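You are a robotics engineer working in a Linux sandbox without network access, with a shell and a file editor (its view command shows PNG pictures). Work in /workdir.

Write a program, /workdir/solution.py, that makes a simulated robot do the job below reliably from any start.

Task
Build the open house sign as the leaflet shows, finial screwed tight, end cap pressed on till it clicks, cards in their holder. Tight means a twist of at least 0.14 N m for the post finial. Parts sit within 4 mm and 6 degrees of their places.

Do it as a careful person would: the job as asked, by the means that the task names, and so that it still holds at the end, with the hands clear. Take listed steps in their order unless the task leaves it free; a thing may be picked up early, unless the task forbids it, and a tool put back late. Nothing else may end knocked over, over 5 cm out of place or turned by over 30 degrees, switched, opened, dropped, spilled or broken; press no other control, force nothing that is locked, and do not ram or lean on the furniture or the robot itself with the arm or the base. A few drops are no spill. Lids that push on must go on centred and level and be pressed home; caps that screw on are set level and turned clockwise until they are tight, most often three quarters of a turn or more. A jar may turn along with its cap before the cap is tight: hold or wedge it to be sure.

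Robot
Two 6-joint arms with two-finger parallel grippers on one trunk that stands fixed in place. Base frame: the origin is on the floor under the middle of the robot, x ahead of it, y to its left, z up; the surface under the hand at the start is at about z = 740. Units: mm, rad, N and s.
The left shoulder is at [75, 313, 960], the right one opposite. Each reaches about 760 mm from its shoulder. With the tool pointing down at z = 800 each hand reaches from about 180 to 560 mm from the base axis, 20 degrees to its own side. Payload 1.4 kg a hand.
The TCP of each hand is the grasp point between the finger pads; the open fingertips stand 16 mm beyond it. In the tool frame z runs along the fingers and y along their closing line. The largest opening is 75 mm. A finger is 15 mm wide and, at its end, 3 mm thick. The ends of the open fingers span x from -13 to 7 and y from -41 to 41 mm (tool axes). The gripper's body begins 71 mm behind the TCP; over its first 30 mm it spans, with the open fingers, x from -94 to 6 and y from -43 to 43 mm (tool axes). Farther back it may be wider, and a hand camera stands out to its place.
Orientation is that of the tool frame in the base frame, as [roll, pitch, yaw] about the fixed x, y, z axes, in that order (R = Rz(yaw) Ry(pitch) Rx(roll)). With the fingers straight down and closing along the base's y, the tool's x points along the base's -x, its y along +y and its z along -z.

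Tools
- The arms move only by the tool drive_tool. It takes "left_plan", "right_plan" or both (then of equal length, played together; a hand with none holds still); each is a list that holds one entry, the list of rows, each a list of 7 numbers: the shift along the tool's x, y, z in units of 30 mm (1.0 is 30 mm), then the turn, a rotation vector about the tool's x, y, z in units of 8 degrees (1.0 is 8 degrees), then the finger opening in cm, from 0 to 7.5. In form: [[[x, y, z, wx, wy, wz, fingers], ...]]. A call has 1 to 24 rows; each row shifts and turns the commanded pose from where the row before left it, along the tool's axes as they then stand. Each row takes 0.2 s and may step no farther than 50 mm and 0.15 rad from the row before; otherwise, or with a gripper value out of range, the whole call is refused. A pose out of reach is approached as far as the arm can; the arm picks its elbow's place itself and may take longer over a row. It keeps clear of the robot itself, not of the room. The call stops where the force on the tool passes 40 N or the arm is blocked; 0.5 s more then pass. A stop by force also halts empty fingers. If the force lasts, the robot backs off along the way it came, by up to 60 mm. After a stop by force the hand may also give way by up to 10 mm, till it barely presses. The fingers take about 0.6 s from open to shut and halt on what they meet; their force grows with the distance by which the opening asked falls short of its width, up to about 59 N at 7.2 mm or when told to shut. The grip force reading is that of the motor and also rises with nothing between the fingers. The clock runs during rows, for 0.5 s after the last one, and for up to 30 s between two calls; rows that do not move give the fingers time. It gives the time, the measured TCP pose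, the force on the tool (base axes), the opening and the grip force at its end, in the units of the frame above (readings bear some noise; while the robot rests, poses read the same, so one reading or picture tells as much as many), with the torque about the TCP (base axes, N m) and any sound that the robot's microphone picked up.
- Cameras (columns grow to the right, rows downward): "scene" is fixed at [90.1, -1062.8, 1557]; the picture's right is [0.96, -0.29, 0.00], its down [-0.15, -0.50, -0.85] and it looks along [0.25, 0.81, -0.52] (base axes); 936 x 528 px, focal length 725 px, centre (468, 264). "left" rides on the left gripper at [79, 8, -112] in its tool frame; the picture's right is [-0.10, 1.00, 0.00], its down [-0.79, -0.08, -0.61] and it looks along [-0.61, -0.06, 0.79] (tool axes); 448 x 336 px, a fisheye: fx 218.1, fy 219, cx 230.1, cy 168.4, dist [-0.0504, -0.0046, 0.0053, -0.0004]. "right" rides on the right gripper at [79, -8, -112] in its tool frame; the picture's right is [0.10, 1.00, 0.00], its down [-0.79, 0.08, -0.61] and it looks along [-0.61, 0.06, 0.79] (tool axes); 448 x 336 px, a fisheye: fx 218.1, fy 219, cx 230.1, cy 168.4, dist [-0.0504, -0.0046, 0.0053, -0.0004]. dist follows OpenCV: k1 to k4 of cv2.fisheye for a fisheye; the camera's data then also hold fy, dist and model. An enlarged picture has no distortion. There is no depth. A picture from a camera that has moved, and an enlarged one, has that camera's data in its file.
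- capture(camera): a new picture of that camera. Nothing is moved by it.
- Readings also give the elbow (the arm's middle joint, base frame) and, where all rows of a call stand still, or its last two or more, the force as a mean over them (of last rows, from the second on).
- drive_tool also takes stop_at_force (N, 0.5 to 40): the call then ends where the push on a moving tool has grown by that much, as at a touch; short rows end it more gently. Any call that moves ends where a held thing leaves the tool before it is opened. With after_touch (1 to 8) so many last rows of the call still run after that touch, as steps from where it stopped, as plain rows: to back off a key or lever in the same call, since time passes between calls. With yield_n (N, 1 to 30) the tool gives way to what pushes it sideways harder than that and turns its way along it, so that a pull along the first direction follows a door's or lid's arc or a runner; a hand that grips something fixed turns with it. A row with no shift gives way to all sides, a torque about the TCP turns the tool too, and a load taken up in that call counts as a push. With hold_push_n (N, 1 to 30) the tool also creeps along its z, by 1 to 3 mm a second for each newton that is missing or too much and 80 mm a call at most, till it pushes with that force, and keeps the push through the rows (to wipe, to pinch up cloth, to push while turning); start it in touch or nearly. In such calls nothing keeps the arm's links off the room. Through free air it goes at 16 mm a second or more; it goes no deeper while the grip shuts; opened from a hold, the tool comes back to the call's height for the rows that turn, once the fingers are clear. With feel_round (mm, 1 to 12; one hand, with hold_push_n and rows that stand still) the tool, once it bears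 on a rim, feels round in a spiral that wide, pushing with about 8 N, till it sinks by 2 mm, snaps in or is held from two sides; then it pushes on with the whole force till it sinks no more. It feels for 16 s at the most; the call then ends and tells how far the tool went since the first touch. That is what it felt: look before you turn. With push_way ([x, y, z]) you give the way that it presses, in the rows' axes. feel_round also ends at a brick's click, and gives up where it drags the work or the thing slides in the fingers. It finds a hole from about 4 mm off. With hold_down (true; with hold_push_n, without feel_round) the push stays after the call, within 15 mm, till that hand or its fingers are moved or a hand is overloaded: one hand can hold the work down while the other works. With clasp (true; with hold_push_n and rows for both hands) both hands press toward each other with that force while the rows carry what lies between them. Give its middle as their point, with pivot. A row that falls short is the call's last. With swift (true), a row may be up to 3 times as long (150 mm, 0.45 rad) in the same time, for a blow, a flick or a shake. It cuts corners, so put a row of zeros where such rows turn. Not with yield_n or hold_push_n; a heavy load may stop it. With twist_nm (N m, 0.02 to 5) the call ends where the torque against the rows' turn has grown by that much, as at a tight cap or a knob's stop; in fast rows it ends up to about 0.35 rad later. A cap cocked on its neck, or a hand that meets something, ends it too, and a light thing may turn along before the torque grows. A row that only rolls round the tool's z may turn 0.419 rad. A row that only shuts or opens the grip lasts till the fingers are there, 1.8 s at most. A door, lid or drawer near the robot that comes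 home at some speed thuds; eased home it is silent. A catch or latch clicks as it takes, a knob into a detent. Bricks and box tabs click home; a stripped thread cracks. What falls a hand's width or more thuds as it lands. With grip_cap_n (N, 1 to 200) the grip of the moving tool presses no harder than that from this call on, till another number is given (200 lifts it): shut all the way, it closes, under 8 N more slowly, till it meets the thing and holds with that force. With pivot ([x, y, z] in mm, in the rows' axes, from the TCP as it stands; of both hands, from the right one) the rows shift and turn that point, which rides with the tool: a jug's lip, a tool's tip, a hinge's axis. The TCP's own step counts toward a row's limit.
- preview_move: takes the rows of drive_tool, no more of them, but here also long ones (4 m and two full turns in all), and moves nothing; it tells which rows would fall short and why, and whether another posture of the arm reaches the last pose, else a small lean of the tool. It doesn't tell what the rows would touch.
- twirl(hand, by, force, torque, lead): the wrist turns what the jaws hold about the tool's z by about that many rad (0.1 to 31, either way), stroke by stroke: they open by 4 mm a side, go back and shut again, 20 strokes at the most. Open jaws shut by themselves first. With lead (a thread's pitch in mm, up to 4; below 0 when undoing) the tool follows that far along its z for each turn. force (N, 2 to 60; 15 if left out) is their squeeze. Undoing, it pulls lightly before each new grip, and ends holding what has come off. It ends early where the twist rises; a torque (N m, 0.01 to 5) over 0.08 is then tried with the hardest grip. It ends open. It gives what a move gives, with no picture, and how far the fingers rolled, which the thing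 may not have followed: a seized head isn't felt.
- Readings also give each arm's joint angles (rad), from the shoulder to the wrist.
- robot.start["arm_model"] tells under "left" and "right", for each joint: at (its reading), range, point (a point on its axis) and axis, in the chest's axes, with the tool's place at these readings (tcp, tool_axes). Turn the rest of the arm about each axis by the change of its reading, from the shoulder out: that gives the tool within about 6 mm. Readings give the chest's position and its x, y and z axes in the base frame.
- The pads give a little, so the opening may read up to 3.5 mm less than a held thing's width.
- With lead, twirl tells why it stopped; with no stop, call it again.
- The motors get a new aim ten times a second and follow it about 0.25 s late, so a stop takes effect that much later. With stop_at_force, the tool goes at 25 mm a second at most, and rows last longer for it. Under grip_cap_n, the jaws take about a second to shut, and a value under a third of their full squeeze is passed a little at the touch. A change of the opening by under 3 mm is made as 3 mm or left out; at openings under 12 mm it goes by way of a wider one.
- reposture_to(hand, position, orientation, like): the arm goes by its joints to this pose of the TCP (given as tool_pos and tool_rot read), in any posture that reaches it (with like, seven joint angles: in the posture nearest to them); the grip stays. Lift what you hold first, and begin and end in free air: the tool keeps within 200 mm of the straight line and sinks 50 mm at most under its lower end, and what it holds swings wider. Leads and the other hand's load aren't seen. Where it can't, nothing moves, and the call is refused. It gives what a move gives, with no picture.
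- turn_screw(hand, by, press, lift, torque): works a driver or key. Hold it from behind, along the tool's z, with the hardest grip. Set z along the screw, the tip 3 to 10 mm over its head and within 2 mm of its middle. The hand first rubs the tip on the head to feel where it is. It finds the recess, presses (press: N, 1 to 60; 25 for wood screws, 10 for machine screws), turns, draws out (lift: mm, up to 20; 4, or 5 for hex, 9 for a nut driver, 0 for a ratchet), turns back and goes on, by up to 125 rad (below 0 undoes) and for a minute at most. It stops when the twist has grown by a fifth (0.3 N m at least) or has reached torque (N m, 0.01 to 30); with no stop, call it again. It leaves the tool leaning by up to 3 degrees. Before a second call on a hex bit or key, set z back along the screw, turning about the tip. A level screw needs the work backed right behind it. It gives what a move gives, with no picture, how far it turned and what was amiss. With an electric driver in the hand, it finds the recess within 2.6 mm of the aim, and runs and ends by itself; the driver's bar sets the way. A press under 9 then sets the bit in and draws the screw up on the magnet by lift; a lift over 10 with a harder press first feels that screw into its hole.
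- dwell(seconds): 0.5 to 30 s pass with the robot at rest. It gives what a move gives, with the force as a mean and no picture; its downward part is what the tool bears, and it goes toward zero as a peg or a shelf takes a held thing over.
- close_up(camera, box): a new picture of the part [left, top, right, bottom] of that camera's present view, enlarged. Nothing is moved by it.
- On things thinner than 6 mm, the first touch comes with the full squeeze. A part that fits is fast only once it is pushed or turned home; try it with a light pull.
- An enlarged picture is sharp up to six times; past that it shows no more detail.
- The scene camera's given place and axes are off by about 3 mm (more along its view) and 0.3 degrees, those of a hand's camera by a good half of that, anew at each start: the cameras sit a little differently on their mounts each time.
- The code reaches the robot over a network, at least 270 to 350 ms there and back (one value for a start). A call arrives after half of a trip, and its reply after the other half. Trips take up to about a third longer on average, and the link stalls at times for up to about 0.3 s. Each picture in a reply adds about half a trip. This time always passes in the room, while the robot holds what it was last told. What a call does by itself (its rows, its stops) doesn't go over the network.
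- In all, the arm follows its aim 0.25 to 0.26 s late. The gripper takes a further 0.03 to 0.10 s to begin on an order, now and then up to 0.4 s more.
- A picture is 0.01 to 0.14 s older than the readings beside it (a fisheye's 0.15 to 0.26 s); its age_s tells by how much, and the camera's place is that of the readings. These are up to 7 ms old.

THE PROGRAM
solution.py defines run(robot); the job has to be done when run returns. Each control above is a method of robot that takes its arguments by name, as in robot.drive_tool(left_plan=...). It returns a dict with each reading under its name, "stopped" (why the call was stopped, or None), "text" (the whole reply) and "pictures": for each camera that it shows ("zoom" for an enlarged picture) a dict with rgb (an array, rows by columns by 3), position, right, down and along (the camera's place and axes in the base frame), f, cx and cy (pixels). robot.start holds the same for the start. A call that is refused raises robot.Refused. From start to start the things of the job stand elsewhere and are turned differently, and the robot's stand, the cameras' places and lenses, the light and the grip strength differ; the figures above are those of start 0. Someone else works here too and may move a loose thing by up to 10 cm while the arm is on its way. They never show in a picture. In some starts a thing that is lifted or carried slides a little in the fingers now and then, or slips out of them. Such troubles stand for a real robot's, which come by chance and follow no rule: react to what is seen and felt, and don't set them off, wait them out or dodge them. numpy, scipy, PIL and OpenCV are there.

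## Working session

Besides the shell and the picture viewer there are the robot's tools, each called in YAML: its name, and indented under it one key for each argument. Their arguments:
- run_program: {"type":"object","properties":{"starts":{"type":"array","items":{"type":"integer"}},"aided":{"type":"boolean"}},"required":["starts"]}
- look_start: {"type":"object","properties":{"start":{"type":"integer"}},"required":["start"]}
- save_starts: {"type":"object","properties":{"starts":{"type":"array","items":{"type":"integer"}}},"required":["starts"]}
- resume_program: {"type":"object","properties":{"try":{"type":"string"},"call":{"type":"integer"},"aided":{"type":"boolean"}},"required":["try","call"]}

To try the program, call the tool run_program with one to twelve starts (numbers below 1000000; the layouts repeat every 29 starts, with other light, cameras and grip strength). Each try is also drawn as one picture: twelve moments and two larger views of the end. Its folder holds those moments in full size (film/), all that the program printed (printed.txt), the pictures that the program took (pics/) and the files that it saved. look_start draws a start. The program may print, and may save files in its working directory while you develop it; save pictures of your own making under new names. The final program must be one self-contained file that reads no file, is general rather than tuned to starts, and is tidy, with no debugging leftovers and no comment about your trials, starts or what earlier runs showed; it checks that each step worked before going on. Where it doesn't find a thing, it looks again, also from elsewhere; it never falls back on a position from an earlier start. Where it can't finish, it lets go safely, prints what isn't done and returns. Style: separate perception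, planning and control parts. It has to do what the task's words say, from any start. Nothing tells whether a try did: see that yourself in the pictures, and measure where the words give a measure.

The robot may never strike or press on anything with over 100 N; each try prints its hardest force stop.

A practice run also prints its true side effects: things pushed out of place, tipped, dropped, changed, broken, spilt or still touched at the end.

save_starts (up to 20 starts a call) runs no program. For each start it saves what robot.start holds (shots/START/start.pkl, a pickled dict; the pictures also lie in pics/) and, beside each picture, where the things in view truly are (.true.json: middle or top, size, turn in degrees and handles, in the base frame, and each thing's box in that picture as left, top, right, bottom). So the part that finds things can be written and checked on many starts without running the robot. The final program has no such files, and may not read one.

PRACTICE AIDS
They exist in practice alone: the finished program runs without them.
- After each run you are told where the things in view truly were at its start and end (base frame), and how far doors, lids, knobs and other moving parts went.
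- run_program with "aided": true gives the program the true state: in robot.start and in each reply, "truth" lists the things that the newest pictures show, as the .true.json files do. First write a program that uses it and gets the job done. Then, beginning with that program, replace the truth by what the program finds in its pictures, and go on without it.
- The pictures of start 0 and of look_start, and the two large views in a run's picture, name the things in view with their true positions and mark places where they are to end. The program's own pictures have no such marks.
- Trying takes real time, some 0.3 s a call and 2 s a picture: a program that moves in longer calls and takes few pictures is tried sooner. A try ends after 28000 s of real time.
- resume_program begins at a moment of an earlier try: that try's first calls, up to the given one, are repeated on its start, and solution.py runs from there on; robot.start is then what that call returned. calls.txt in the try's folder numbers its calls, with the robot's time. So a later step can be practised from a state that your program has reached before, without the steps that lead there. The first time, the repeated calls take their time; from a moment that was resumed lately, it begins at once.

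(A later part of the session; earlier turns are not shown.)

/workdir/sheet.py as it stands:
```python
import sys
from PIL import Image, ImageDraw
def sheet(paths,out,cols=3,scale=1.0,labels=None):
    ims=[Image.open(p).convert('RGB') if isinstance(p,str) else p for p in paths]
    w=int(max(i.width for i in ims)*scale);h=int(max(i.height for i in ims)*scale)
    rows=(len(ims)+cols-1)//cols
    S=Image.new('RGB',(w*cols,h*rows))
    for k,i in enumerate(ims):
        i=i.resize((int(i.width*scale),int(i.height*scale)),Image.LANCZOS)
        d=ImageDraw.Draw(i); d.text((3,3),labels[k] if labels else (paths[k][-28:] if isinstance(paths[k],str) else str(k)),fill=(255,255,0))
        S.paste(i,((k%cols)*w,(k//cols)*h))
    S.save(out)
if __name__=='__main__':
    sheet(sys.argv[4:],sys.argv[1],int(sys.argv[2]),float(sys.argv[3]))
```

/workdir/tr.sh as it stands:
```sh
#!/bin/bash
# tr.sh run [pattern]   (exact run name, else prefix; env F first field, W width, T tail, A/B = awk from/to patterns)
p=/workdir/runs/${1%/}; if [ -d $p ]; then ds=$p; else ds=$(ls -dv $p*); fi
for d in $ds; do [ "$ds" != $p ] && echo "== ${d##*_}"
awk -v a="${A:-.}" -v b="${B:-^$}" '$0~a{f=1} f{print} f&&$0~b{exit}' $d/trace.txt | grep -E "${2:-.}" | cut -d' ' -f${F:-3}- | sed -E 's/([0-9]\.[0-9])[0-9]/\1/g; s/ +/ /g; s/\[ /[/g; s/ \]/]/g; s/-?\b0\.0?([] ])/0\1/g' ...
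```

```bash
cd /workdir && A='MOVE holder take' B=TROUBLE ./tr.sh 040_start1 . ; ./tr.sh 040_start1 'BASE|slide|staging'; echo; A='MOVE finial set down' B=TROUBLE ./tr.sh 040_start7 . ; echo;  A='MOVE peg take' B=TROUBLE ./tr.sh 040_start14 .
```

```text
MOVE holder take right 6.3 
LAG [-0.9 2.1 -8.0 0 0.3 1.0] [-0.8 1. -0.4 1.2 0.2 0.7] [-3.8, 4.0, 0.6]
LAG [-0.9 2.1 -8.0 0 0.3 1.0] [-0.8 1. -0.4 1.2 0.2 0.7] [-3.8, 4.0, 0.6]
fit#257 base+++++++ n0 f0 w0 moved 0.0mm 0.0deg
fit#258 holder n188 f67 w39 moved 1.1mm 0.2deg
steer -30.0 [1.2 -1.0 2.7] [0 -0.3 0.1]
steer -16 [0 -0.4 0] [0 -0.2 0.2]
steer -6 [0.1 0 1.6] [0.3 -0.4 0.1]
fit#259 base+++++++ n0 f0 w0 moved 0.0mm 0.0deg
fit#260 holder n162 f61 w38 moved 1.3mm 0.2deg
LAG [-0.5 1.2 -9.6 -0.8 0.9 0.2] [-0.8 1.0 -0.3 1.0 0.2 0.8] [-0.4, -5.8, 13.1]
steer 0 [0.4 -0.1 5.4] [0.8 -0.9 -0.5]
LAG [-0.8 0.6 -10.9 -1.2 1.1 0.1] [-0.8 1.0 -0.3 1.0 0.2 0.7] [-4.5, -0.7, 13.6]
TROUBLE the right hand met something
BASE [0 0 0]

MOVE finial set down right 10.9 
fit#230 base++++++ n313 f64 w51 moved 2.1mm 0.3deg
fit#231 finial n201 f78 w46 moved 0.2mm 0.4deg
steer -16 [-1.2 0.3 0.3] [0 0.2 0]
steer -9 [-0.5 1.0 0.4] [0 0.1 0]
steer -4 [0.6 1.0 0.2] [0.2 0 -0.1]
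press 1 1.5 0 -> 1.2 [-0.5 -0.4 0] [0 0.2 -0.1] [-3.1, -4.3, 4.6]
fit#232 base++++++ n221 f41 w30 moved 1.6mm 0.4deg
fit#233 finial n181 f78 w50 moved 1.9mm 1.5deg
checkpoint finial set down
MOVE finial take left 3.8 
fit#234 base++++++ n192 f58 w38 moved 2.0mm 0.2deg
fit#235 finial n180 f70 w49 moved 1.5mm 0.5deg
steer -30.0 [-1.3 2.1 -0.3] [0.3 0 0]
steer -30.0 [1.7 -1.5 0.7] [0 -0.3 0]
steer -16 [1.5 0.3 0.2] [0.2 -0.3 0.1]
steer -6 [0.1 0.4 0] [0.4 -0.3 0]
fit#236 base++++++ n185 f56 w38 moved 1.4mm 0.2deg
fit#237 finial n192 f72 w49 moved 1.3mm 0.4deg
steer 0 [0.8 1.0 -0.3] [0.2 -0.2 0.2]
steer 0 [0.4 -1.5 0.3] [0 -0.3 0]
steer 0 [0.4 -1.5 0.3] [0 -0.3 0]
gap 28.8 32
fit#238 base++++++ n227 f55 w42 moved 1.0mm 0.2deg
fit#239 finial n198 f27 w16 moved 15.9mm 8.3deg
held [16.0 -0.7 -1.5 0.9 8.4 1.3]
checkpoint finial take
MOVE finial place left 4.0 
checkpoint finial lined up
fit#240 base++++++ n1283 f63 w53 moved 0.9mm 0.2deg
fit#241 finial n381 f62 w50 moved 20.9mm 38.6deg
seen -1.5 [-3.5 2.0 0] [38.5 2.1 -1.9]
TROUBLE the finial has turned too far in the hand

MOVE peg take left 21.6 
fit#73 base++ n185 f48 w42 moved 1.1mm 0.1deg
fit#74 peg n9 f0 w7 moved 0.1mm 0.0deg
TROUBLE the peg isn't where it was
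```

```bash
cd /workdir && python3 sheet.py v/a.png 2 0.7 runs/040_start1/f258.jpg runs/040_start1/f260.jpg runs/040_start7/f237.jpg runs/040_start7/f239.jpg runs/040_start14/f074.jpg && sed -n 1,70p src/15_parts.py && sed -n 92,106p src/15_parts.py; sed -n 119,146p src/15_parts.py
```

```text
# ======================================================================================
# Models: the parts of the sign
# ======================================================================================
# A part's frame is as in the finished sign: x along the sign's arm, z up.

TABLE_TOP = 740.0
UPRIGHT, ON_SIDE, ON_END, INVERTED = np.eye(3), rot(X * np.pi / 2), rot(-Y * np.pi / 2), rot(X * np.pi)


@dataclass
class Part:
    """A part's looks, where it may be pinched, and how it joins its host."""

    shape: Shape
    paint: int                 # the colour by which it is found
    symmetry: int              # turns about z that leave it the same
    rests: tuple = (UPRIGHT,)  # ways to stand or lie, the usual one first
    pinches: tuple = ()        # (middle, closing line, width, cost)
    host: str = None
    seat: np.ndarray = None    # its pose in the host's frame
    way: np.ndarray = None     # the way in, in the host's frame
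    travel: float = 0.0        # from the first touch to the seat
    noses: tuple = ((0, 0, 0),)  # the points of the part that enter, one after the other
    corner: tuple = None       # from the nose to a corner, if it is to enter corner first
    inset: tuple = (3.5,) * 3  # that corner is set this far inside the mouth
    hollow: bool = False       # the nose goes round its host, not into it
    steady: tuple = (0,)       # the costs of setting it down in the first of these ways
    bite: float = 4.0          # this deep in a mouth, it is surely in
    spare: float = 0.0         # it may be let go this far short of the seat
    lift: float = 0.0          # on its way in it rides this far above the seat
    yaws: tuple = (0, 360)     # the range of degrees by which it may be turned in its usual rest
    footing: float = 0.0       # it stands only in the rack, this far above the table

    @property
    def round(self):
        return self.symmetry > 2

    @property
    def turns(self):
        return pose(axes=rot(np.arange(self.symmetry)[:, None] * Z * 2 * np.pi / self.symmetry))


def make_parts():
    base = Shape().block((-130, -65, 0), (130, 65, 22), BROWN, 3, [((-109.7, -52.7, 17), (-10.3, -25.3, 22))])
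    base.block((-108, 2, 18), (-62, 48, 56), WHITE, 3, [((-99.3, 10.7, 18), (-70.7, 39.3, 56))])
    base.sticker((5, -49, 22.5), (115, -31, 22.5), LABEL, Z)
    rack = Shape().block((-80, -65, 0), (80, 65, 18), TAN, 1, [((-70.4, -53.2, 4), (21.3, -38.3, 18))])
    rack.hole((57.5, -30, 18), Z, 4.5)
    leaflet = Shape().wedge([(x, y, z) for x in (-210, 210) for y, z in ((-97, 1), (-95, 0), (50, 265), (52, 264))], WHITE)
    leaflet.solid(np.array([(side * x, y, z) for side in (-1, 1) for x, y, z in ((208, -94, 0), (190, 45, 240), (190, 96, 0))], float), ANY)
    post = Shape().block((-14, -14, 0), (14, 14, 200), WHITE, 1.5, [((-14, -8.25, 150.2), (14, 8.25, 172.5))])
    post.rod(pose(), [(2.9, 200), (2.9, 210), (2, 211)], BRASS)
    arm = Shape().block((-56, -8, -28), (186, 8, 0), WHITE, 1, [((43, -2.85, -8), (130, 2.85, 0)),
                                                               ((-56, -8, -28), (0, 8, -22))])
    arm.hole((-37.5, 0, 0), Z, 4.1).rod(pose((186, 0, -14), ON_END.T), [(5, 0), (5, 8.6), (3.6, 10)], BRASS)
    arm.line(np.array([-56.0, -8, -22]), np.array([-56.0, 8, -22]), -X, -Z, 1)
    for side in (-Y, Y):
        arm.line(8 * side + (-56, 0, -22), 8 * side + (0, 0, -22), side, -Z, 1)
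    arm.edges = arm.edges[arm.distance(arm.edges[:, :3]) < 0.5]
    peg = Shape().rod(pose(), [(2.7, 0), (3.85, 1.3), (3.85, 26)], BRASS).rod(pose(), [(8, 26), (8, 38), (6, 40)], BRASS)
    panel = Shape().block((-65, -2.5, 0), (65, 2.5, 79), TEAL, 0.5)
    for x in (-52, 52):
        panel.block((x - 5, -12.3, 85.7), (x + 5, 12.3, 122.7), BRASS, 1, [((x - 5, -9.15, 88.8), (x + 5, 9.15, 119.7))])
        panel.solid(corners((x - 4, -2.5, 79), (x + 4, 2.5, 85.7)), BRASS)
    cap = Shape().rod(pose(), [(15, 0), (15, 11.5)], BLACK).dome((0, 0, 11.5), (15, 15, 7.5), BLACK)
    cap.edges = cap.edges[cap.edges[:, 2] < 1]
    rider = Shape().block((-42, -2.5, 0), (42, 2.5, 32), RED, 1)
    finial = Shape().rod(pose(), [(16, 0), (16, 11)], WHITE, 0.3).dome((0, 0, 27), (15, 15, 15), WHITE)
    finial.hole((0, 0, 0), -Z, 3.3)
    holder = Shape().block((-49, -13, 0), (49, 13, 28), TAN, 1, [((-45.5, -7.5, 4), (45.5, 7.5, 28))])
                      "arm", pose((86.5, 0, -119.7)), -X, 156.5, [(-57, 0, 104.2), (47, 0, 104.2)], (0, 8, 14),
                      hollow=True, steady=(), lift=1.4, yaws=(-180, 0), footing=4),
        "cap": Part(cap, BLACK, 24, (UPRIGHT, ON_SIDE, INVERTED), [((0, 0, 8), Y, 30, 0), ((0, 0, 10), Y, 30, 0.2)],
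                    "arm", pose((186, 0, -14), ON_END.T), -X, 10, bite=-1),
        "rider": Part(rider, RED, 1, (UPRIGHT, ON_SIDE, ON_SIDE.T),
                      [((x, 0, 22), Y, 5, abs(x) / 60) for x in (-32, -16, 0, 16, 32)]
                      + [((x, y, 16), Z, 32, 2) for x in (-25, 25) for y in (-4, 4)],
                      "arm", pose((86.5, 0, -8)), -Z, 8, corner=(42, 2.5, 0), inset=(0, 2.5, 0),
                      steady=(), yaws=(-180, 0), footing=8),
        "finial": Part(finial, WHITE, 24, (rot(X * 93 * DEG), UPRIGHT), [((0, 0, 9), Y, 32, 0), ((0, 0, 28), Y, 30, 2)],
                       "post", pose((0, 0, 200)), -Z, 11, steady=(1, 0), bite=-1),
        "holder": Part(holder, TAN, 2, (UPRIGHT, ON_SIDE, INVERTED),
                       [((x, 0, 16), Y, 26, abs(x) / 60) for x in (-36, -18, 0, 18, 36)]
                       + [((x, 0, 14), Z, 28, 1) for x in (-36, 0, 36)]
                       + [((x, y, 21), Y, 5.5, 3) for x in (-20, 20) for y in (-10.25, 10.25)],
        "finial": spread(0.1, 0.3), "holder": spread(0.4, 0.4), "cards": spread(0.6, (2, 0.3, 0.7))}
# Patches with print or an opening, which tell apart poses that have the same outline.
MARKS = {"post": [((x, -12, 146), (x, 12, 177)) for x in (-14, 14)],
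         "arm": [((45, -6, 0), (128, 6, 0)), ((-45, -6, 0), (-30, 6, 0))],
         "rider": [((-36, y, 17), (36, y, 28)) for y in (-2.5, 2.5)],
         "holder": [((-43, -11, 28), (43, 11, 28))],
         "cards": [((-38, y, 29), (38, y, 46)) for y in (-6.5, 6.5)],
         "cap": []}
RACK_SLOTS = {"panel": pose((0, 41.5, 4)), "rider": pose((-26, 0, 8))}
TABLE = (Shape().solid(corners((-400, -1500, 0), (1500, 1500, TABLE_TOP)), GREEN), pose())


def twins_of(name):
    """The motions that leave a part's bulk where it is, whatever becomes of its details."""
    part = PARTS[name]
    bulk = np.vstack(list(itertools.compress(part.shape.hulls, np.equal(part.shape.paints, part.paint))))
    size, middle = np.ptp(bulk, axis=0), (bulk.min(0) + bulk.max(0)) / 2
    return [turned(pose(), turn.as_rotvec(), middle) for turn in Rotation.create_group("C2" if part.round else "O", "X")
            if np.abs(np.abs(turn.apply(size)) - size).max() < 3]


def resting(name, rest):
    """The pose of a part that rests on the table with its middle over the origin."""
    shape = PARTS[name].shape
    floor = TABLE_TOP + PARTS[name].footing * (rest is UPRIGHT)
    return pose((floor - ((shape.vertices - shape.middle) @ rest[2]).min()) * Z, rest) @ pose(-shape.middle)
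```

```bash
cd /workdir && sed -n 1,141p src/55_grasp.py; sed -n 181,330p src/55_grasp.py
```

```text
# ======================================================================================
# Planning: grasps, and the way of a part from where it lies to its seat
# ======================================================================================

APPROACH = 40.0   # the hand comes up to a grasp, and leaves it, along its fingers from this far
LIFT = 25.0       # a part is lifted off, and set down from, this high
STANDOFF = 15.0   # a part is lined up this far before its first touch
RUN_UP = 8.0      # and a shoving fingertip this far
OPEN_TO_TAKE, OPEN_TO_LEAVE = 14.0, 9.0


@dataclass
class Grasps:
    """Tool poses in a part's frame, each with the part's width between the fingers and a cost."""

    tools: np.ndarray
    widths: np.ndarray
    costs: np.ndarray

    def __getitem__(self, which):
        which = np.atleast_1d(which)
        return Grasps(self.tools[which], self.widths[which], self.costs[which])

    def __len__(self):
        return len(self.tools)

    def repeated(self, turns):
        return Grasps((turns[:, None] @ self.tools).reshape(-1, 4, 4), np.tile(self.widths, len(turns)),
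                      np.tile(self.costs, len(turns)))

    def choice(self, more_costs, count):
        """Indices of up to so many cheap and unlike grasps."""
        costs, chosen = self.costs + more_costs, []
        while len(chosen) < count and np.isfinite(costs).any():
            chosen.append(costs.argmin())
            unlike = (self.tools - self.tools[chosen[-1]]) / (0.4, 0.4, 0.4, 25)
            costs = costs + 2 * np.exp(-(unlike ** 2).sum((1, 2)))
            costs[chosen[-1]] = np.inf
        return np.array(chosen, int)


@dataclass
class Move:
    """What is to be done next with a part: 'take', 'shove', 'place', 'hand over' or 'set down'."""

    kind: str
    cost: float
    part: np.ndarray = None  # the part's pose
    side: str = None         # the hand that takes it
    grasp: Grasps = None
    gap: float = None
    tool: np.ndarray = None  # of a shove: the tool's pose at the first touch, and its step from there
    step: np.ndarray = None


@functools.cache
def grasps_of(name):
    part, rows = PARTS[name], []
    space = Space([(part.shape, pose())])
    for middle, line, width, cost in part.pinches:
        across = np.cross(line, Y if line[0] else X)
        for side, depth in itertools.product((1, -1), (0, 5, 9)):
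            along = rot(np.arange(0, 360, 10)[:, None] * DEG * line) @ across
            axes = np.stack(np.broadcast_arrays(np.cross(side * line, along), side * line, along), -1)
            tools = pose(middle - depth * along, axes)
            rows += [(tool, width, cost + (depth / 8) ** 2)
                     for tool in tools[space.of_hand(tools, width + OPEN_TO_TAKE) > 0]]
    return Grasps(*map(np.array, zip(*rows)))


def reach_cost(room):
    return np.where(room > 0, 6 * np.exp(-np.abs(room) / 0.1), np.inf)


def sweep_costs(arm, space, widths, stations, slack=0.0):
    """The costs of passing stations, each (array of tool poses, opening beyond the width); inf if barred."""
    shape = stations[0][0].shape[:-2]
    widths = np.broadcast_to(widths, shape).ravel()
    alive, room, clear, last = np.arange(len(widths)), np.inf, AMPLE, None
    for tools, extra in stations:
        tools = tools.reshape(-1, 4, 4)[alive]
        q, room_here = arm.solve(tools)
        room = np.minimum(room, room_here) * (1 if last is None else np.abs(q - last).max(1) < 1.2)
        clear = np.where(room > 0, clear, -1.0)
        for width in np.unique(widths[alive]):
            which = (clear > 0) & (widths[alive] == width)
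            clear[which] = np.minimum(clear[which], space.of_hand(tools[which], min(width + extra, WIDEST)) + slack)
        clear[clear > 0] = np.minimum(clear[clear > 0], space.of_limbs(arm.frames(q[clear > 0])) + slack)
        alive, room, last, clear = (values[clear > 0] for values in (alive, room, q, clear))
    costs = np.full(len(widths), np.inf)
    swaying = np.min([space.of_hand(tools.reshape(-1, 4, 4)[alive], 20, 0.17) for tools, _ in stations[::3]], 0)
    costs[alive] = reach_cost(room) + 4 * np.exp(-clear / 2) + 0.25 * np.maximum(-swaying, 0)
    return costs.reshape(shape)


def strain_costs(arm, tools, way):
    """Grows with the levers at which a push along a way acts on the soft wrist joints."""
    frames = arm.frames(arm.solve(tools)[0])
    levers = [dot(np.cross((tools - frames[j])[..., :3, 3], way), frames[j][..., :3, arm.AXES[j]]) for j in (3, 4, 5)]
    return norm(np.stack(levers, -1)) / 20


def wedge_costs(arm, tools, point, way):
    """Grows with the sideways force that the arm's bending makes of a drag at a point; it may jam a sliding part."""
    force = np.linalg.inv(arm.compliance(arm.solve(tools)[0], point) + 0.15 * np.eye(3)) @ way
    return 6 * (norm(np.cross(force, way)) / (force @ way)) ** 2


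def plan_hold(name, arms, scenes, more_costs, slack=0.0):
    """The grasp of a part on the sign that suits all scenes (poses of things); more_costs rates grasps for an arm."""
    grasps, moves = grasps_of(name).repeated(PARTS[name].turns[:None if PARTS[name].round else 1]), [Move("take", np.inf)]
    for side, arm in arms.items():
        costs = more_costs(arm, grasps)
        for poses in scenes:
            stations = [(poses[name] @ grasps.tools @ pose(-step * Z), OPEN_TO_TAKE) for step in (0, APPROACH / 2, APPROACH)]
            costs = costs + sweep_costs(arm, Space(surroundings(poses, name)), grasps.widths, stations, slack)
        k = costs.argmin()
        moves.append(Move("take", costs[k], scenes[0][name], side, grasps[k], grasps.widths[k] + OPEN_TO_TAKE))
    return cheapest(moves)


def plan_brace(arms, poses, point, way):
    """The grasp of the post that best takes up a push."""
    def strain(arm, grasps):
        tools = poses["post"] @ grasps.tools
        return strain_costs(arm, tools, way) + norm(np.cross(tools[:, :3, 3] - point, way)) / 12

    return plan_hold("post", arms, [poses], strain)


def plan_regrasp(name, arms, poses):
    """The grasp by which a part that is near its seat is best brought home."""
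    def strain(arm, grasps):
        return grasps.costs + (name == "cap") * strain_costs(arm, poses[name] @ grasps.tools, way)

    host = poses[PARTS[name].host]
    way = host[:3, :3] @ PARTS[name].way
    home = shifted(poses[name], way * (way @ (host @ PARTS[name].seat - poses[name])[:3, 3]))
    return plan_hold(name, arms, [poses, {**poses, name: home}], strain, slack=1.5)


    def takes(self, side, skewed):
        """For each grasp, the best move that takes the part from where it is.

        In a skewed grasp the fingers come askew, and the part turns into line as they shut. Only at a
        thin wall may they lean far.
        """
        grasps, at = grasps_of(self.name), self.poses[self.name]
        middle = apply(at, self.part.shape.middle)
        outward = np.cross(unit((middle - self.arms[side].origin) * (1, 1, 0)), Z)
        in_rack = apply(at, self.part.shape.vertices)[:, 2].min() > TABLE_TOP + 2.5
        skews = [(0, 0)]
        if skewed and (in_rack or self.part.round):
            skews += [(0, 4)] if in_rack else [(0, 8), (0, 16)]
        elif skewed:
            skews = [*itertools.product((0, -15, 15, -30, 30, -42, 42), (0, 8)), (0, 20), (0, 30), (0, 40)]
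        moves = [Move("take", np.inf)] * len(grasps)
        for yaw, lean in skews:
            parts = turned(turned(at, yaw * DEG * Z, middle), lean * DEG * outward, middle) @ self.part.turns
            tools = parts[:, None] @ grasps.tools
            tools[..., :3, 3] += (((at @ self.part.turns)[:, None] @ grasps.tools - tools) @ (0, 0, lean / 4, 1))[..., :3]
            extra = OPEN_TO_TAKE + abs(yaw) + (lean if lean < 20 else 6)
            stations = [(tools, extra), (tools @ pose(-APPROACH * Z), extra), (shifted(tools, LIFT * Z), extra)]
            space = Space(surroundings(self.poses)) if yaw else self.space
            costs = sweep_costs(self.arms[side], space, grasps.widths, stations, self.slack) + abs(yaw) / 6 + lean / 3
            costs[:, (grasps.widths > 6) & (lean >= 20)] = np.inf
            for k, turn in enumerate(costs.argmin(0)):
                if costs[turn, k] < moves[k].cost:
                    moves[k] = Move("take", costs[turn, k], tools[turn, k] @ inv(grasps.tools[k]), side, grasps[k],
                                    min(grasps.widths[k] + extra, WIDEST))
        return moves

    def places(self, side, grasps, slack=0.0):
        host = self.poses[self.part.host]
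        back = -host[:3, :3] @ self.part.way
        seats = host @ self.part.seat @ self.part.turns
        tools = shifted(seats, self.part.spare * back)[:, None] @ grasps.tools
        way_in = np.linspace(self.part.travel + STANDOFF - self.part.spare, 0, 2 + int(self.part.travel / 40))
        stations = [(shifted(tools, step * back), 0) for step in way_in]
        stations += [(tools @ pose(-step * Z), OPEN_TO_LEAVE) for step in (0, APPROACH / 3, APPROACH)]
        costs = sweep_costs(self.arms[side], self.space, grasps.widths, stations, self.slack + slack)
        if back[2] > 0.9:  # the hand's own camera should look down into the mouth
            sights = (tools @ (*CAMERA_SPOT, 1))[..., :3] - apply(seats[0], self.part.noses[0])
            costs += 8 * np.maximum(0.35 - unit(sights)[..., 2], 0)
        if self.name == "cap":
            costs += strain_costs(self.arms[side], tools, back)
        if self.name == "panel":
            costs += wedge_costs(self.arms[side], tools, apply(seats[0], self.part.noses[0]), back)
        return [Move("place", costs[turn, k], seats[turn]) for k, turn in enumerate(costs.argmin(0))]

    def hand_overs(self, side, grasps, changes):
        other = OTHER[side]
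        takers = self.onward(other, changes)
        takers = takers[takers.choice(0, self.TRIED)]
        random = np.random.default_rng(0)
        parts = pose(random.uniform((330, -90, 900), (440, 90, 1080), (900, 3)),
                     Rotation.random(900, random).as_matrix()) @ pose(-self.part.shape.middle)
        parts = parts[self.space.clearance(parts, part_skin(self.name)) >= AMPLE]

        def meeting_costs(hand, held):
            tools = parts[:, None] @ held.tools
            stations = [(tools @ pose(-step * Z), 2 * OPEN_TO_TAKE) for step in (0, APPROACH)]
            return sweep_costs(self.arms[hand], self.space, held.widths, stations, -15)

        giving, taking, moves = meeting_costs(side, grasps), meeting_costs(other, takers) + takers.costs, []
        for k, tool in enumerate(grasps.tools):
            giver = Space(hand_bodies(tool, grasps.widths[k]) + hand_bodies(tool, grasps.widths[k] + OPEN_TO_TAKE)[:2])
            clear = np.full(len(takers), AMPLE)
            for width, extra in itertools.product(np.unique(takers.widths), (0, OPEN_TO_TAKE)):
                which = takers.widths == width
                clear[which] = np.minimum(clear[which], giver.of_hand(takers.tools[which], min(width + extra, WIDEST)))
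            costs = giving[:, k, None] + taking + np.where(clear > 2, 6 * np.exp(-np.abs(clear) / 5), np.inf)
            moves.append(self.first_free_meeting(side, grasps[k], takers, parts, costs))
        return moves

    def first_free_meeting(self, side, grasp, takers, parts, costs):
        """The cheapest of the meetings (poses by takers) at which the two arms keep clear of each other."""
        giver, taker = self.arms[side], self.arms[OTHER[side]]
        for at, k in zip(*np.unravel_index(np.argsort(costs, axis=None)[:6], costs.shape)):
            if np.isfinite(costs[at, k]):
                bodies = giver.bodies(giver.solve(parts[at] @ grasp.tools[0])[0], grasp.widths[0])
                q = taker.solve(parts[at] @ takers.tools[k:k + 1])[0]
                if min(Space(bodies).of_limbs(taker.frames(q))[0],
                       Space(bodies[:len(LIMBS)]).of_arm(taker, q, WIDEST)[0]) > 10:
                    return Move("hand over", costs[at, k] + self.CHANGE_COST, parts[at], OTHER[side], takers[k],
                                min(takers.widths[k] + OPEN_TO_TAKE, WIDEST))
        return Move("hand over", np.inf)

    def free_poses(self, lying):
        """Slides and turns of a pose to the roomiest spots of the table, and the room there."""
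        nearest = max(260, self.poses["base"][0, 3] - 190)
        spots = np.array([(x, y, 0) for x in np.arange(nearest, nearest + 200, 25) for y in range(-300, 301, 25)])
        spots = spots[np.abs(spots[:, 1] - self.poses["base"][1, 3]) < 400]
        parts = pose(spots[:, None], rot(np.arange(0, 360, 20)[:, None] * DEG * Z)) @ lying
        clear = self.neighbours.clearance(parts.reshape(-1, 4, 4), part_skin(self.name), 20.0).reshape(parts.shape[:2])
        merit, chosen = np.median(clear, 1) - 0.06 * norm(spots - (340, 0, 0)), []
        for _ in range(6):
            chosen.append(merit.argmax())
            merit[norm(spots - spots[chosen[-1]]) < 70] = -np.inf
        return parts[chosen][clear[chosen] > 0], clear[chosen][clear[chosen] > 0]

    def forms(self, grasps, rest):
        """Those equal forms of grasps that keep the hand off the table at a resting part, and the grasp of each."""
        forms = grasps.repeated(self.part.turns[:1 if abs(rest[2, 2]) > 0.99 else None])
        free = np.flatnonzero(Space([TABLE]).of_hand(resting(self.name, rest) @ forms.tools, 40) > -self.slack - 2)
        return forms[free], free % len(grasps)

    def depots(self, way, changes):
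        """Free poses on the table in one of the part's rests, each with the cost of getting from there to the seat."""
        rest = self.part.rests[way]
        parts, clear = self.free_poses(resting(self.name, rest))
        costs = np.full(len(parts), np.inf)
        for side in SIDES:
            takers = self.forms(self.onward(side, changes), rest)[0]
            takers = takers[Space([TABLE]).of_hand(resting(self.name, rest) @ takers.tools, 40) > 0.5]
            takers = takers[takers.choice(0, self.TRIED)]
            costs = np.minimum(costs, (self.taking(side, takers, parts) + takers.costs).min(1, initial=np.inf))
        costs += self.part.steady[way] + 2 - 2 * clear / AMPLE
        return parts[np.isfinite(costs)], costs[np.isfinite(costs)]

    def set_downs_at(self, side, grasps, rest, parts, onward, slack):
        (forms, owners), moves = self.forms(grasps, rest), [Move("set down", np.inf)] * len(grasps)
        costs = self.taking(side, forms, parts, slack).T + onward + self.CHANGE_COST
        for tool, k, row in zip(forms.tools, owners, costs):
            if row.min(initial=np.inf) < moves[k].cost:
                moves[k] = Move("set down", row.min(), parts[row.argmin()] @ tool @ inv(grasps.tools[k]))
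        return moves

    def set_downs(self, side, grasps, changes, slack=0.0):
        options = [self.set_downs_at(side, grasps, self.part.rests[way], *self.depots(way, changes), slack)
                   for way in range(len(self.part.steady))]
        return [cheapest(moves) for moves in zip(*options)]

    def any_set_down(self, side, grasp):
        """A move that lays the part anywhere on the table, if need be with the fingers straight down."""
        for rest in (*self.part.rests[bool(self.part.footing):], INVERTED @ grasp.tools[0, :3, :3].T):
            move = self.set_downs_at(side, grasp, rest, self.free_poses(resting(self.name, rest))[0], 0, 2.0)[0]
            if np.isfinite(move.cost):
                break
        return move

    def from_hand(self, side, grasps, changes, slack=0.0):
        """For each grasp, the best next move, with at most so many changes of grasp to come."""
        options = [self.places(side, grasps, slack)]
        if changes and len(grasps) and not self.part.round:
            options.append(self.hand_overs(side, grasps, changes - 1))
        if changes and len(grasps) and self.part.steady:
            options.append(self.set_downs(side, grasps, changes - 1, slack))
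        return [cheapest(moves) for moves in zip(*options)]

    def onward(self, side, changes):
```

View /workdir/v/a.png

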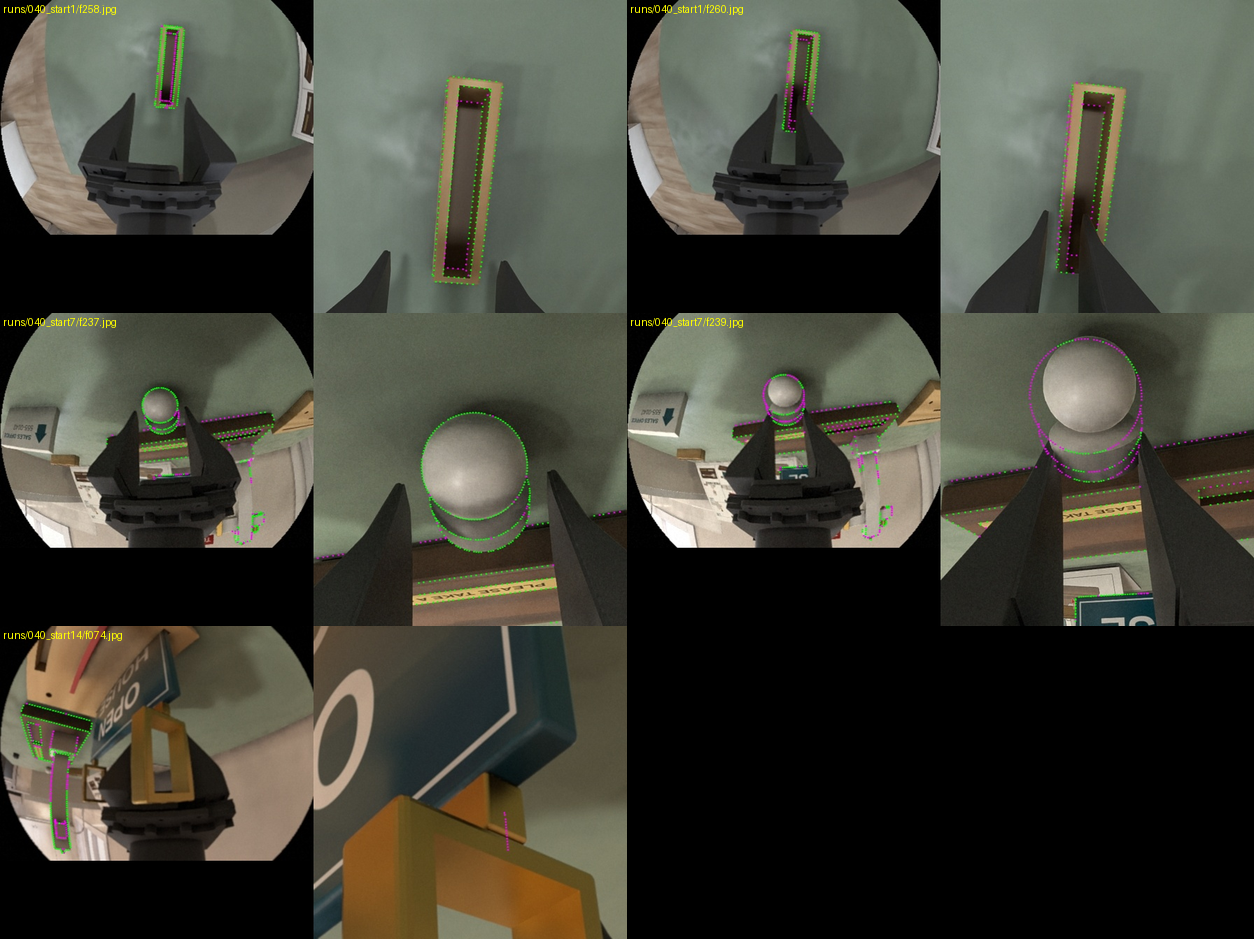

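```bash
cd /workdir && sed -n 330,475p src/55_grasp.py
```

```text
    def onward(self, side, changes):
        """The grasps from which a hand gets the part to its seat, with their whole costs."""
        grasps = grasps_of(self.name)
        if changes:
            grasps = grasps[grasps.choice(0, 2 * self.TRIED)]
        costs = grasps.costs + [move.cost for move in self.from_hand(side, grasps, changes)]
        return Grasps(grasps.tools, grasps.widths, costs)[np.isfinite(costs)]

    def best_take(self, sequel, skewed, count=None):
        """The best move that takes the part up; sequel gives the moves that would follow grasps."""
        grasps, moves = grasps_of(self.name), [Move("take", np.inf)]
        for side in SIDES:
            takes = self.takes(side, skewed)
            costs = np.array([move.cost for move in takes])
            chosen = grasps.choice(costs, count) if count else np.flatnonzero(np.isfinite(costs))
            if len(chosen):
                moves += [replace(takes[k], cost=costs[k] + grasps.costs[k] + then.cost)
                          for k, then in zip(chosen, sequel(side, grasps[chosen]))]
        return cheapest(moves)

    def pushed(self, spot, step):
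        """Where the part comes to lie when a fingertip shoves one spot of it by a step."""
        at, gyration = self.poses[self.name], 0.62 * self.part.shape.radius
        for k in range(10):
            middle = apply(at, self.part.shape.middle)
            lever = np.cross(Z, spot + k * step / 10 - middle) / gyration
            slide = np.linalg.solve(np.eye(3) + np.outer(lever, lever), step / 10)
            at = shifted(turned(at, lever @ slide / gyration * Z, middle), slide)
        return at

    def shoves(self):
        """Moves by which shut fingers may shove the lying part along, low down on its sides."""
        at, whole = self.poses[self.name], Space(surroundings(self.poses))
        points = apply(at, self.part.shape.vertices)
        ahead = unit(min(at[:3, :3].T, key=lambda axis: abs(axis[2])) * (1, 1, 0))
        for quarter, share, length in itertools.product(range(4), (0.12, 0.5, 0.88), (20, 40)):
            way = rot(quarter * np.pi / 2 * Z) @ ahead
            axes = np.c_[way, np.cross(way, Z), -Z]
            low, high = (points @ axes).min(0), (points @ axes).max(0)
            spot = axes @ (low[0], low[1] + share * (high[1] - low[1]), high[2] - min(6, (high[2] - low[2]) / 2))
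            leans = np.array([axes @ rot(yaw * DEG * Z) @ rot(lean * DEG * Y) @ rot(roll * DEG * Z) for yaw in range(-150, 181, 30)
                              for lean in (0, 20, 35, 50) for roll in (0, 90, -90)])
            tips = corners((-5, -3, FINGERTIP), (6, 3, FINGERTIP)) @ np.swapaxes(leans, 1, 2) @ axes
            tools = pose(spot - np.c_[tips[..., 0].max(1), tips[..., 1].mean(1), tips[..., 2].max(1)] @ axes.T, leans)
            starts = shifted(tools, -RUN_UP * way)
            for side, arm in self.arms.items():
                costs = (sweep_costs(arm, whole, 0, [(starts, 0), (shifted(starts, APPROACH * Z), 0)])
                         + sweep_costs(arm, self.space, 0, [(starts, 0), (shifted(tools, length * way), 0)]))
                if np.isfinite(costs).any():
                    yield Move("shove", costs.min(), self.pushed(spot, length * way), side, tool=tools[costs.argmin()], step=length * way)

    def best_shove(self):
        """The shove after which the part is best taken."""
        moves = [Move("shove", np.inf)]
        for move in self.shoves():
            if self.neighbours.clearance(move.part[None], part_skin(self.name))[0] > 2:
                then = Routes(self.name, self.arms, {**self.poses, self.name: move.part})
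                moves.append(replace(move, cost=move.cost / 3 + cheapest(then.takes(move.side, True)).cost))
        return cheapest(moves)

    def first_move(self):
        best = Move("take", np.inf)
        for changes, skewed, enough in ((0, False, 7), (0, True, 10), (1, False, 15), (1, True, 22), (2, True, 0)):
            take = self.best_take(functools.partial(self.from_hand, changes=changes), skewed, changes and self.TRIED)
            best = cheapest([best, take])
            if best.cost < enough:
                break
        return best

    def next_move(self, side, grasp):
        best = Move("place", np.inf)
        for changes in range(3):
            best = cheapest([best, *self.from_hand(side, grasp, changes, slack=2.0)])
            if best.cost < 8 + 14 * changes:
                break
        return best


def cheapest(moves):
    return min(moves, key=lambda move: move.cost)


# ======================================================================================
# Planning: looking ahead to later steps
# ======================================================================================

STEPS = ("post", "arm", "peg", "panel", "cap", "rider", "finial", "holder", "cards")


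class Staging(Routes):
    """The ways to bring a part to a spot from which later routes lead on."""

    def __init__(self, later, poses):
        super().__init__(later.name, later.arms, poses, slack=later.slack)
        self.depots = later.depots

    def from_hand(self, side, grasps, changes, slack=0.0):
        return self.set_downs(side, grasps, changes // 2, slack)

    def first_move(self):
        return self.best_take(functools.partial(self.from_hand, changes=0), True, self.TRIED)


def foreseen(poses, base, name):
    """Where things will be when a part's turn comes, with the base at a given pose."""
    poses = {**poses, "base": base}
    for earlier in STEPS[:STEPS.index(name)]:
        poses[earlier] = poses[PARTS[earlier].host] @ PARTS[earlier].seat
    return poses


def in_way_of_base(poses, goal):
    """The things that the base would meet on its way to a goal, once post and arm are on it."""
    track = np.array([between(poses["base"], goal, share) for share in (0, 0.5, 1)])
    gaps = {name: Space([(PARTS[name].shape, at)]).clearance(track, part_skin("base")) for name, at in poses.items()}
    return {name for name, gap in gaps.items() if gap.min() < min(10, gap[0] - 1)} - {"base", "post", "arm"}


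def plan_base(arms, poses):
    """A pose of the base, close to where it is, at which the hands reach all the later seats."""
    def seat_costs(base):
        routes = (Routes(name, arms, foreseen(fixtures, base, name)) for name in ("peg", "panel", "rider", "holder", "cards"))
        return np.array([min(each.onward(side, 0).costs.min(initial=40) for side in SIDES) for each in routes])

    def option(pull, yaw):
        for aside in (0, -12, 12):
            goal = nudged(poses["base"], np.r_[-pull, aside, 0, 0, 0, yaw * DEG])
            if not (met := in_way_of_base(poses, goal)) & {*fixtures, *RACK_SLOTS}:
                return goal, seat_costs(goal).sum() + 5 * len(met) + pull / 20 + abs(yaw) / 6
        return None, 200

    fixtures = {name: at for name, at in poses.items() if not PARTS[name].host}
    present = seat_costs(poses["base"])
    if present.max() < 9.5:
        return poses["base"]
    goals, costs = zip(*(option(pull, yaw) for pull in (0, 21, 42) for yaw in range(-18, 7, 3)))
    costs = ndimage.convolve1d(np.reshape(costs, (3, -1)), (0.2, 0.6, 0.2), mode="nearest")
    return goals[costs.argmin()] if costs.min() < min(present.sum(), 120) else poses["base"]


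def plan_slide(arms, poses, goal):
    """The grasp, low on the post, by which the base is best slid to a goal."""
    scenes = [foreseen(poses, base, "peg") for base in (poses["base"], goal)]
    return plan_hold("post", arms, scenes, lambda arm, grasps: grasps.tools[:, 2, 3] / 10)
```

```bash
cd /workdir && A='MOVE peg place' B='no free way' ./tr.sh 040_start5 'MOVE|TROUBLE|TEXT|seen|edge|press|ENTERED|released|SIGN|FIND|peg n' ; echo; A='MOVE peg place' B='PLACED peg' ./tr.sh 040_start2 'MOVE|TROUBLE|TEXT|seen|edge|press|ENTERED|released|SIGN|FIND'; ./tr.sh 040 'ENTERED' | tr '\n' ' ' | sed 's/ENTERED //g; s/==/\n/g'
```

```text
MOVE peg place left 1.2 
fit#131 peg n256 f50 w39 moved 0.4mm 0.6deg
seen -5.9 [4.7 -4.5 -0.1] [1.4 1.2 0.4]
fit#133 peg n175 f48 w34 moved 0.1mm 0.4deg
seen -6.7 [-2.3 -1.1 0] [0 0.3 -0.3]
edge [2.7 -2.7 0] -> 3.0 [-3.0 -5.5 -0.1]
press 7.0 2.5 1.0 -> 1.4 [2.5 -4.2 -0.1] [-1.2 -0.1 -0.3] [-1.1, 0.2, 4.2]
fit#135 peg n226 f46 w38 moved 0.0mm 0.4deg
seen -0.8 [1.1 -4.7 -0.1] [-1.5 0.2 0.1]
fit#137 peg n225 f53 w39 moved 0.3mm 0.4deg
seen -10.6 [-0.2 -1.3 0] [-0.4 -0.1 -1.1]
edge [-2.7 -2.7 0] -> 13.3 [9.5 0.9 0]
fit#139 peg n177 f45 w18 moved 0.2mm 0.4deg
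seen 14.1 [12.1 3.9 0.2] [1.3 -0.6 0]
ENTERED peg 1
press 17 1.5 0 -> 18.6 [11.8 1.1 0.1] [0.6 -2.3 0] [5.6, -0.2, 1.4]
fit#141 peg n154 f38 w19 moved 0.1mm 0.1deg
seen 18.3 [12.6 3.0 0.2] [0.8 -2.1 0.1]
released at 9.4 15.0 2.1
TEXT drive_tool heard: thud
fit#143 peg n148 f6 w5 moved 0.2mm 0.3deg
SIGN {'peg': '-0.5/1.8'} true po+1.1 ar+1.0
fit#145 peg n150 f6 w5 moved 0.3mm 0.2deg
SIGN {'peg': '-0.7/1.8'} true po+1.1 ar+1.0
fit#147 peg n156 f8 w7 moved 0.1mm 0.2deg
SIGN {'peg': '-0.8/1.7'} true po+1.1 ar+1.0
TROUBLE the peg isn't seen on the sign
fit#159 peg n76 f8 w6 moved 0.3mm 0.1deg
fit#160 peg n129 f63 w38 moved 0.0mm 0.0deg
fit#161 peg n120 f12 w5 moved 0.0mm 0.0deg
fit#162 peg n100 f26 w10 moved 0.0mm 0.0deg
FIND peg 0 0.5 off 1mm 81deg
MOVE peg shove left 12.2 2.0 
TROUBLE the left arm finds no free way

MOVE peg place left 1.1 
seen -11.2 [3.1 1.7 0] [-0.6 0.4 0.7]
seen -6.6 [0.1 0.4 0] [0.5 0.9 0.3]
edge [2.7 -2.7 0] -> 1.6 [-1.7 -3.9 -0.1]
press 5.6 2.5 1.0 -> 1.2 [3.1 -2.4 0] [-0.9 -0.2 0] [-7.0, 2.4, 0.3]
seen -1.4 [2.4 -3.1 0] [-0.8 -1.0 0.1]
seen -5.2 [2.1 -0.7 0] [-0.1 -0.6 -1.1]
edge [-2.7 2.7 0] -> 13.2 [-0.6 2.2 0.1]
seen 13.2 [1.2 4.2 0.1] [0.6 0.5 0.8]
ENTERED peg 1
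press 17 1.5 0 -> 16.5 [0.2 2.6 0] [0.6 0.2 0.6] [-5.7, 2.3, -2.5]
seen 16.3 [0.9 3.7 0.1] [0.2 0.6 0.9]
released at 14.7 4.5 0.2
TEXT drive_tool heard: thud
SIGN {'peg': '0.5/0.7'} true po+0.9 ar+30.0
SIGN {'peg': '0.5/0.7'} true po+0.9 ar+30.0
SIGN {'peg': '0.5/0.8'} true po+0.9 ar+30.0
TROUBLE the peg isn't seen on the sign
FIND peg 0 0.7 off 2mm 89deg
MOVE peg take left 22.2 2.0 
MOVE peg set down left 14.3 
press 1 1.5 0 -> 0.8 [-1.1 0.4 0] [0 0 0] [-0.3, -1.0, 3.2]
MOVE peg take left 8.8 
MOVE peg place left 3.7 
seen -15.4 [1.8 -1.3 0] [0.9 0.5 -0.4]
seen -5.8 [-0.4 1.3 0] [0.2 1.1 0.3]
edge [2.7 -2.7 0] -> 2.1 [-2.7 -2.9 -0.1]
press 6.1 2.5 1.0 -> 1.6 [2.1 -1.6 0] [-1.0 -0.9 -0.6] [-3.4, 0.3, 3.4]
seen 0 [1.9 -2.3 -0.1] [-2.5 -0.4 -0.7]
seen -10.4 [2.6 -0.4 0] [0.3 -1.0 -0.8]
edge [-2.7 2.7 0] -> 13.4 [-2.2 3.2 0.1]
seen 14.9 [-0.4 6.0 0.3] [0.2 0.8 0.3]
ENTERED peg 1
press 17 1.5 0 -> 18.7 [-1.4 1.7 0.1] [0 0.3 0] [-4.7, 1.3, -0.5]
seen 18.6 [0 3.9 0.2] [0.6 0.1 0.2]
released at 5.7 3.3 0.6
TEXT drive_tool heard: thud
SIGN {'peg': '1.2/0.6'} true po+0.9 ar+30.0
SIGN {'peg': '1.3/0.7'} true po+0.9 ar+30.0
SIGN {'peg': '1.4/0.6'} true po+0.9 ar+30.0
TROUBLE the peg isn't seen on the sign
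FIND peg 0 0.6 off 1mm 89deg
MOVE arm reseat left 0.4 1.7 2.6 1.9
press 57.0 1.5 0 -> 57.4 [-0.5 0 1.3] [0.4 0 -0.2] [1.7, -5.9, -1.6]
seen 34.1 [0.4 0 0] [0.3 -0.8 -1.2]
press 48.7 3 1 -> 46.5 [1.8 0 -1.5] [-0.9 0.6 -1.4] [-2.3, 1.1, 1.1]
press 57.0 3 1 -> 58.1 [1.0 0 -1.6] [-0.9 0.7 -0.8] [-0.1, -2.1, 0.4]
seen 45.9 [-0.2 0 0.1] [0 0 0.1]
press 57.0 3 1 -> 58.5 [0 0 -0.9] [-0.5 0.6 -0.5] [1.1, -3.9, 0.2]
seen 56.2 [0.4 0 -0.1] [0 0.7 -0.4]
released at -0.1 2.0 1.2
SIGN {'arm': '0.0/2.0'} true po+0.8 ar+1.0
MOVE peg take left 25.5 2.0 
MOVE peg set down left 12.3 
press 1 1.5 0 -> 0.9 [-0.2 0 0] [-0.1 -0.1 -0.2] [0.5, 0.1, 8.1]
MOVE peg take left 5.5 
MOVE peg place left 1.6 
seen -15.1 [-0.5 -0.7 0] [0.6 0.9 0.5]
seen -7.8 [1.1 -0.3 0] [-0.1 0.3 0]
edge [2.7 -2.7 0] -> 1.3 [-2.7 -4.4 -0.1]
press 5.3 2.5 1.0 -> 1.4 [-1.9 -3.6 -0.1] [-1.7 0.1 -0.9] [-6.7, 2.2, 3.6]
seen -1.4 [-3.3 -5.0 -0.1] [-2.2 0 -1.5]
seen -7.4 [0.4 0 0] [0.2 -0.2 -0.1]
edge [-2.7 2.7 0] -> 14.3 [-1.6 1.9 0]
seen 15.3 [-0.2 2.6 0] [1.3 0.5 0.6]
ENTERED peg 1
press 17 1.5 0 -> 20.7 [-1.3 2.6 0] [1.1 0.4 0.4] [0.4, -0.6, 1.5]
seen 20.8 [-0.2 2.2 0] [1.0 0.5 0.3]
released at 7.3 2.2 0.9
SIGN {'peg': '-0.4/2.4'} true po+0.8 ar+1.0

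 start0 post 0 arm 0 peg 3 panel 0 panel 0 cap 0 rider 1 finial 0 holder 0 cards 0 
 start1 post 0 arm 0 peg 6 panel 0 panel 0 cap 0 rider 2 finial 0 
 start2 post 0 arm 0 peg 1 peg 1 peg 1 panel 0 panel 7 cap 0 rider 0 finial 0 holder 0 cards 0 
 start3 post 0 arm 0 peg 1 panel 0 panel 1 cap 0 rider 2 finial 0 holder 0 cards 0 
 start4 
 start5 post 0 arm 0 peg 1 
 start7 post 0 arm 0 peg 0 panel 0 panel 1 cap 0 rider 0 
 start8 
 start9 post 0 
 start11 post 0 arm 1 arm 0 peg 4 panel 0 panel 1 cap 0 rider 0 finial 0 holder 0 cards 0 
 start13 post 0 arm 0 peg 2 
 start14 post 0 arm 0 
```

```bash
cd /workdir && for r in 036 037 038 039; do ./tr.sh $r 'ENTERED peg' | grep -v == | tr '\n' ' ' | sed 's/ENTERED peg //g'; echo; done; for s in 2 11 14; do echo == $s; grep -B4 -A3 "can't reach" runs/040_start$s/trace.txt | grep -v "base+" | cut -d' ' -f1,3- | cut -c1-130; done; A='MOVE arm place' B='MOVE peg place' ./tr.sh 040_start2 ' arm n|base\+\+ ' | tail -8
```

```text
3 

1 2 2 4 1 1 0 2 
== 2
169 RECAL left 385.2 0.19 0.52 [ -7.88 -27.17  -0.44  -0.01  -0.6   -1.96]
169 fit#81 arm n197 f32 w9 moved 1.2mm 0.7deg
169 seen 55.29 [ 8.55  0.07 -4.86] [-0.8  -0.1  -1.35]
170 released at 1.88 10.95 1.25
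171 TROUBLE the right hand can't reach that far
182 fit#83 base n363 f32 w3 moved 7.3mm 1.5deg
184 fit#84 base n180 f72 w58 moved 0.0mm 0.0deg
--
1012 press 9 2.7 1.12 -> 5.09 [ 0.06 -5.51 -0.18] [-0.96  0.09 -0.53] [5.0, -3.2, 5.1]
1016 fit#361 rider n130 f67 w40 moved 0.6mm 0.5deg
1016 seen 1.86 [ 0.06 -5.15 -0.28] [-2.57  0.51 -0.51]
1017 TROUBLE the left hand can't reach that far
1024 fit#363 arm n159 f45 w32 moved 0.4mm 0.4deg
1024 fit#364 panel n236 f52 w35 moved 0.4mm 0.3deg
--
1055 press 5.63 2.5 1.0 -> -0.57 [ 4.27 -1.15 -0.07] [-0.36 -1.23 -0.34] [-6.2, 3.3, -0.7]
1059 fit#379 rider n201 f52 w21 moved 0.2mm 0.2deg
1059 seen -0.63 [ 3.02 -2.93 -0.12] [-0.65 -0.94 -0.31]
1060 TROUBLE the left hand can't reach that far
1067 fit#381 arm n179 f52 w33 moved 2.2mm 9.1deg
1067 fit#382 panel n223 f35 w17 moved 6.1mm 5.8deg
== 11
159 fit#85 arm n216 f74 w45 moved 0.4mm 0.1deg
159 seen 9.32 [ 0.77  0.01 -0.65] [-0.18 -1.13 -0.37]
159 ENTERED arm 1
159 TROUBLE the right hand can't reach that far
--
774 press 6.75 2.5 1.0 -> 1.21 [1.71 0.55 0.01] [-0.03 -1.05 -0.29] [-3.2, 0.3, 0.0]
778 fit#283 rider n205 f68 w45 moved 0.4mm 0.3deg
778 seen -0.66 [3.1  1.22 0.03] [-0.75 -1.33  0.82]
779 TROUBLE the left hand can't reach that far
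787 fit#285 arm n166 f49 w31 moved 0.3mm 0.3deg
787 fit#286 panel n294 f57 w45 moved 0.3mm 0.2deg
== 14
151 fit#60 arm n209 f63 w45 moved 1.4mm 1.3deg
151 seen 56.51 [ 1.02 -0.   -0.18] [ 0.12 -0.   -0.35]
152 released at -0.5 0.76 0.43
153 TROUBLE the right hand can't reach that far
fit#125 base++ n136 f56 w41 moved 1.4mm 0.2deg
fit#127 base++ n111 f60 w40 moved 0.3mm 0.0deg
fit#129 base++ n476 f58 w43 moved 1.9mm 0.2deg
fit#131 base++ n225 f55 w51 moved 1.7mm 0.2deg
fit#133 base++ n176 f56 w51 moved 2.1mm 0.4deg
fit#135 base++ n161 f57 w44 moved 4.0mm 0.8deg
fit#137 base++ n147 f48 w29 moved 1.5mm 0.2deg
fit#139 base++ n254 f60 w51 moved 1.3mm 0.2deg
```

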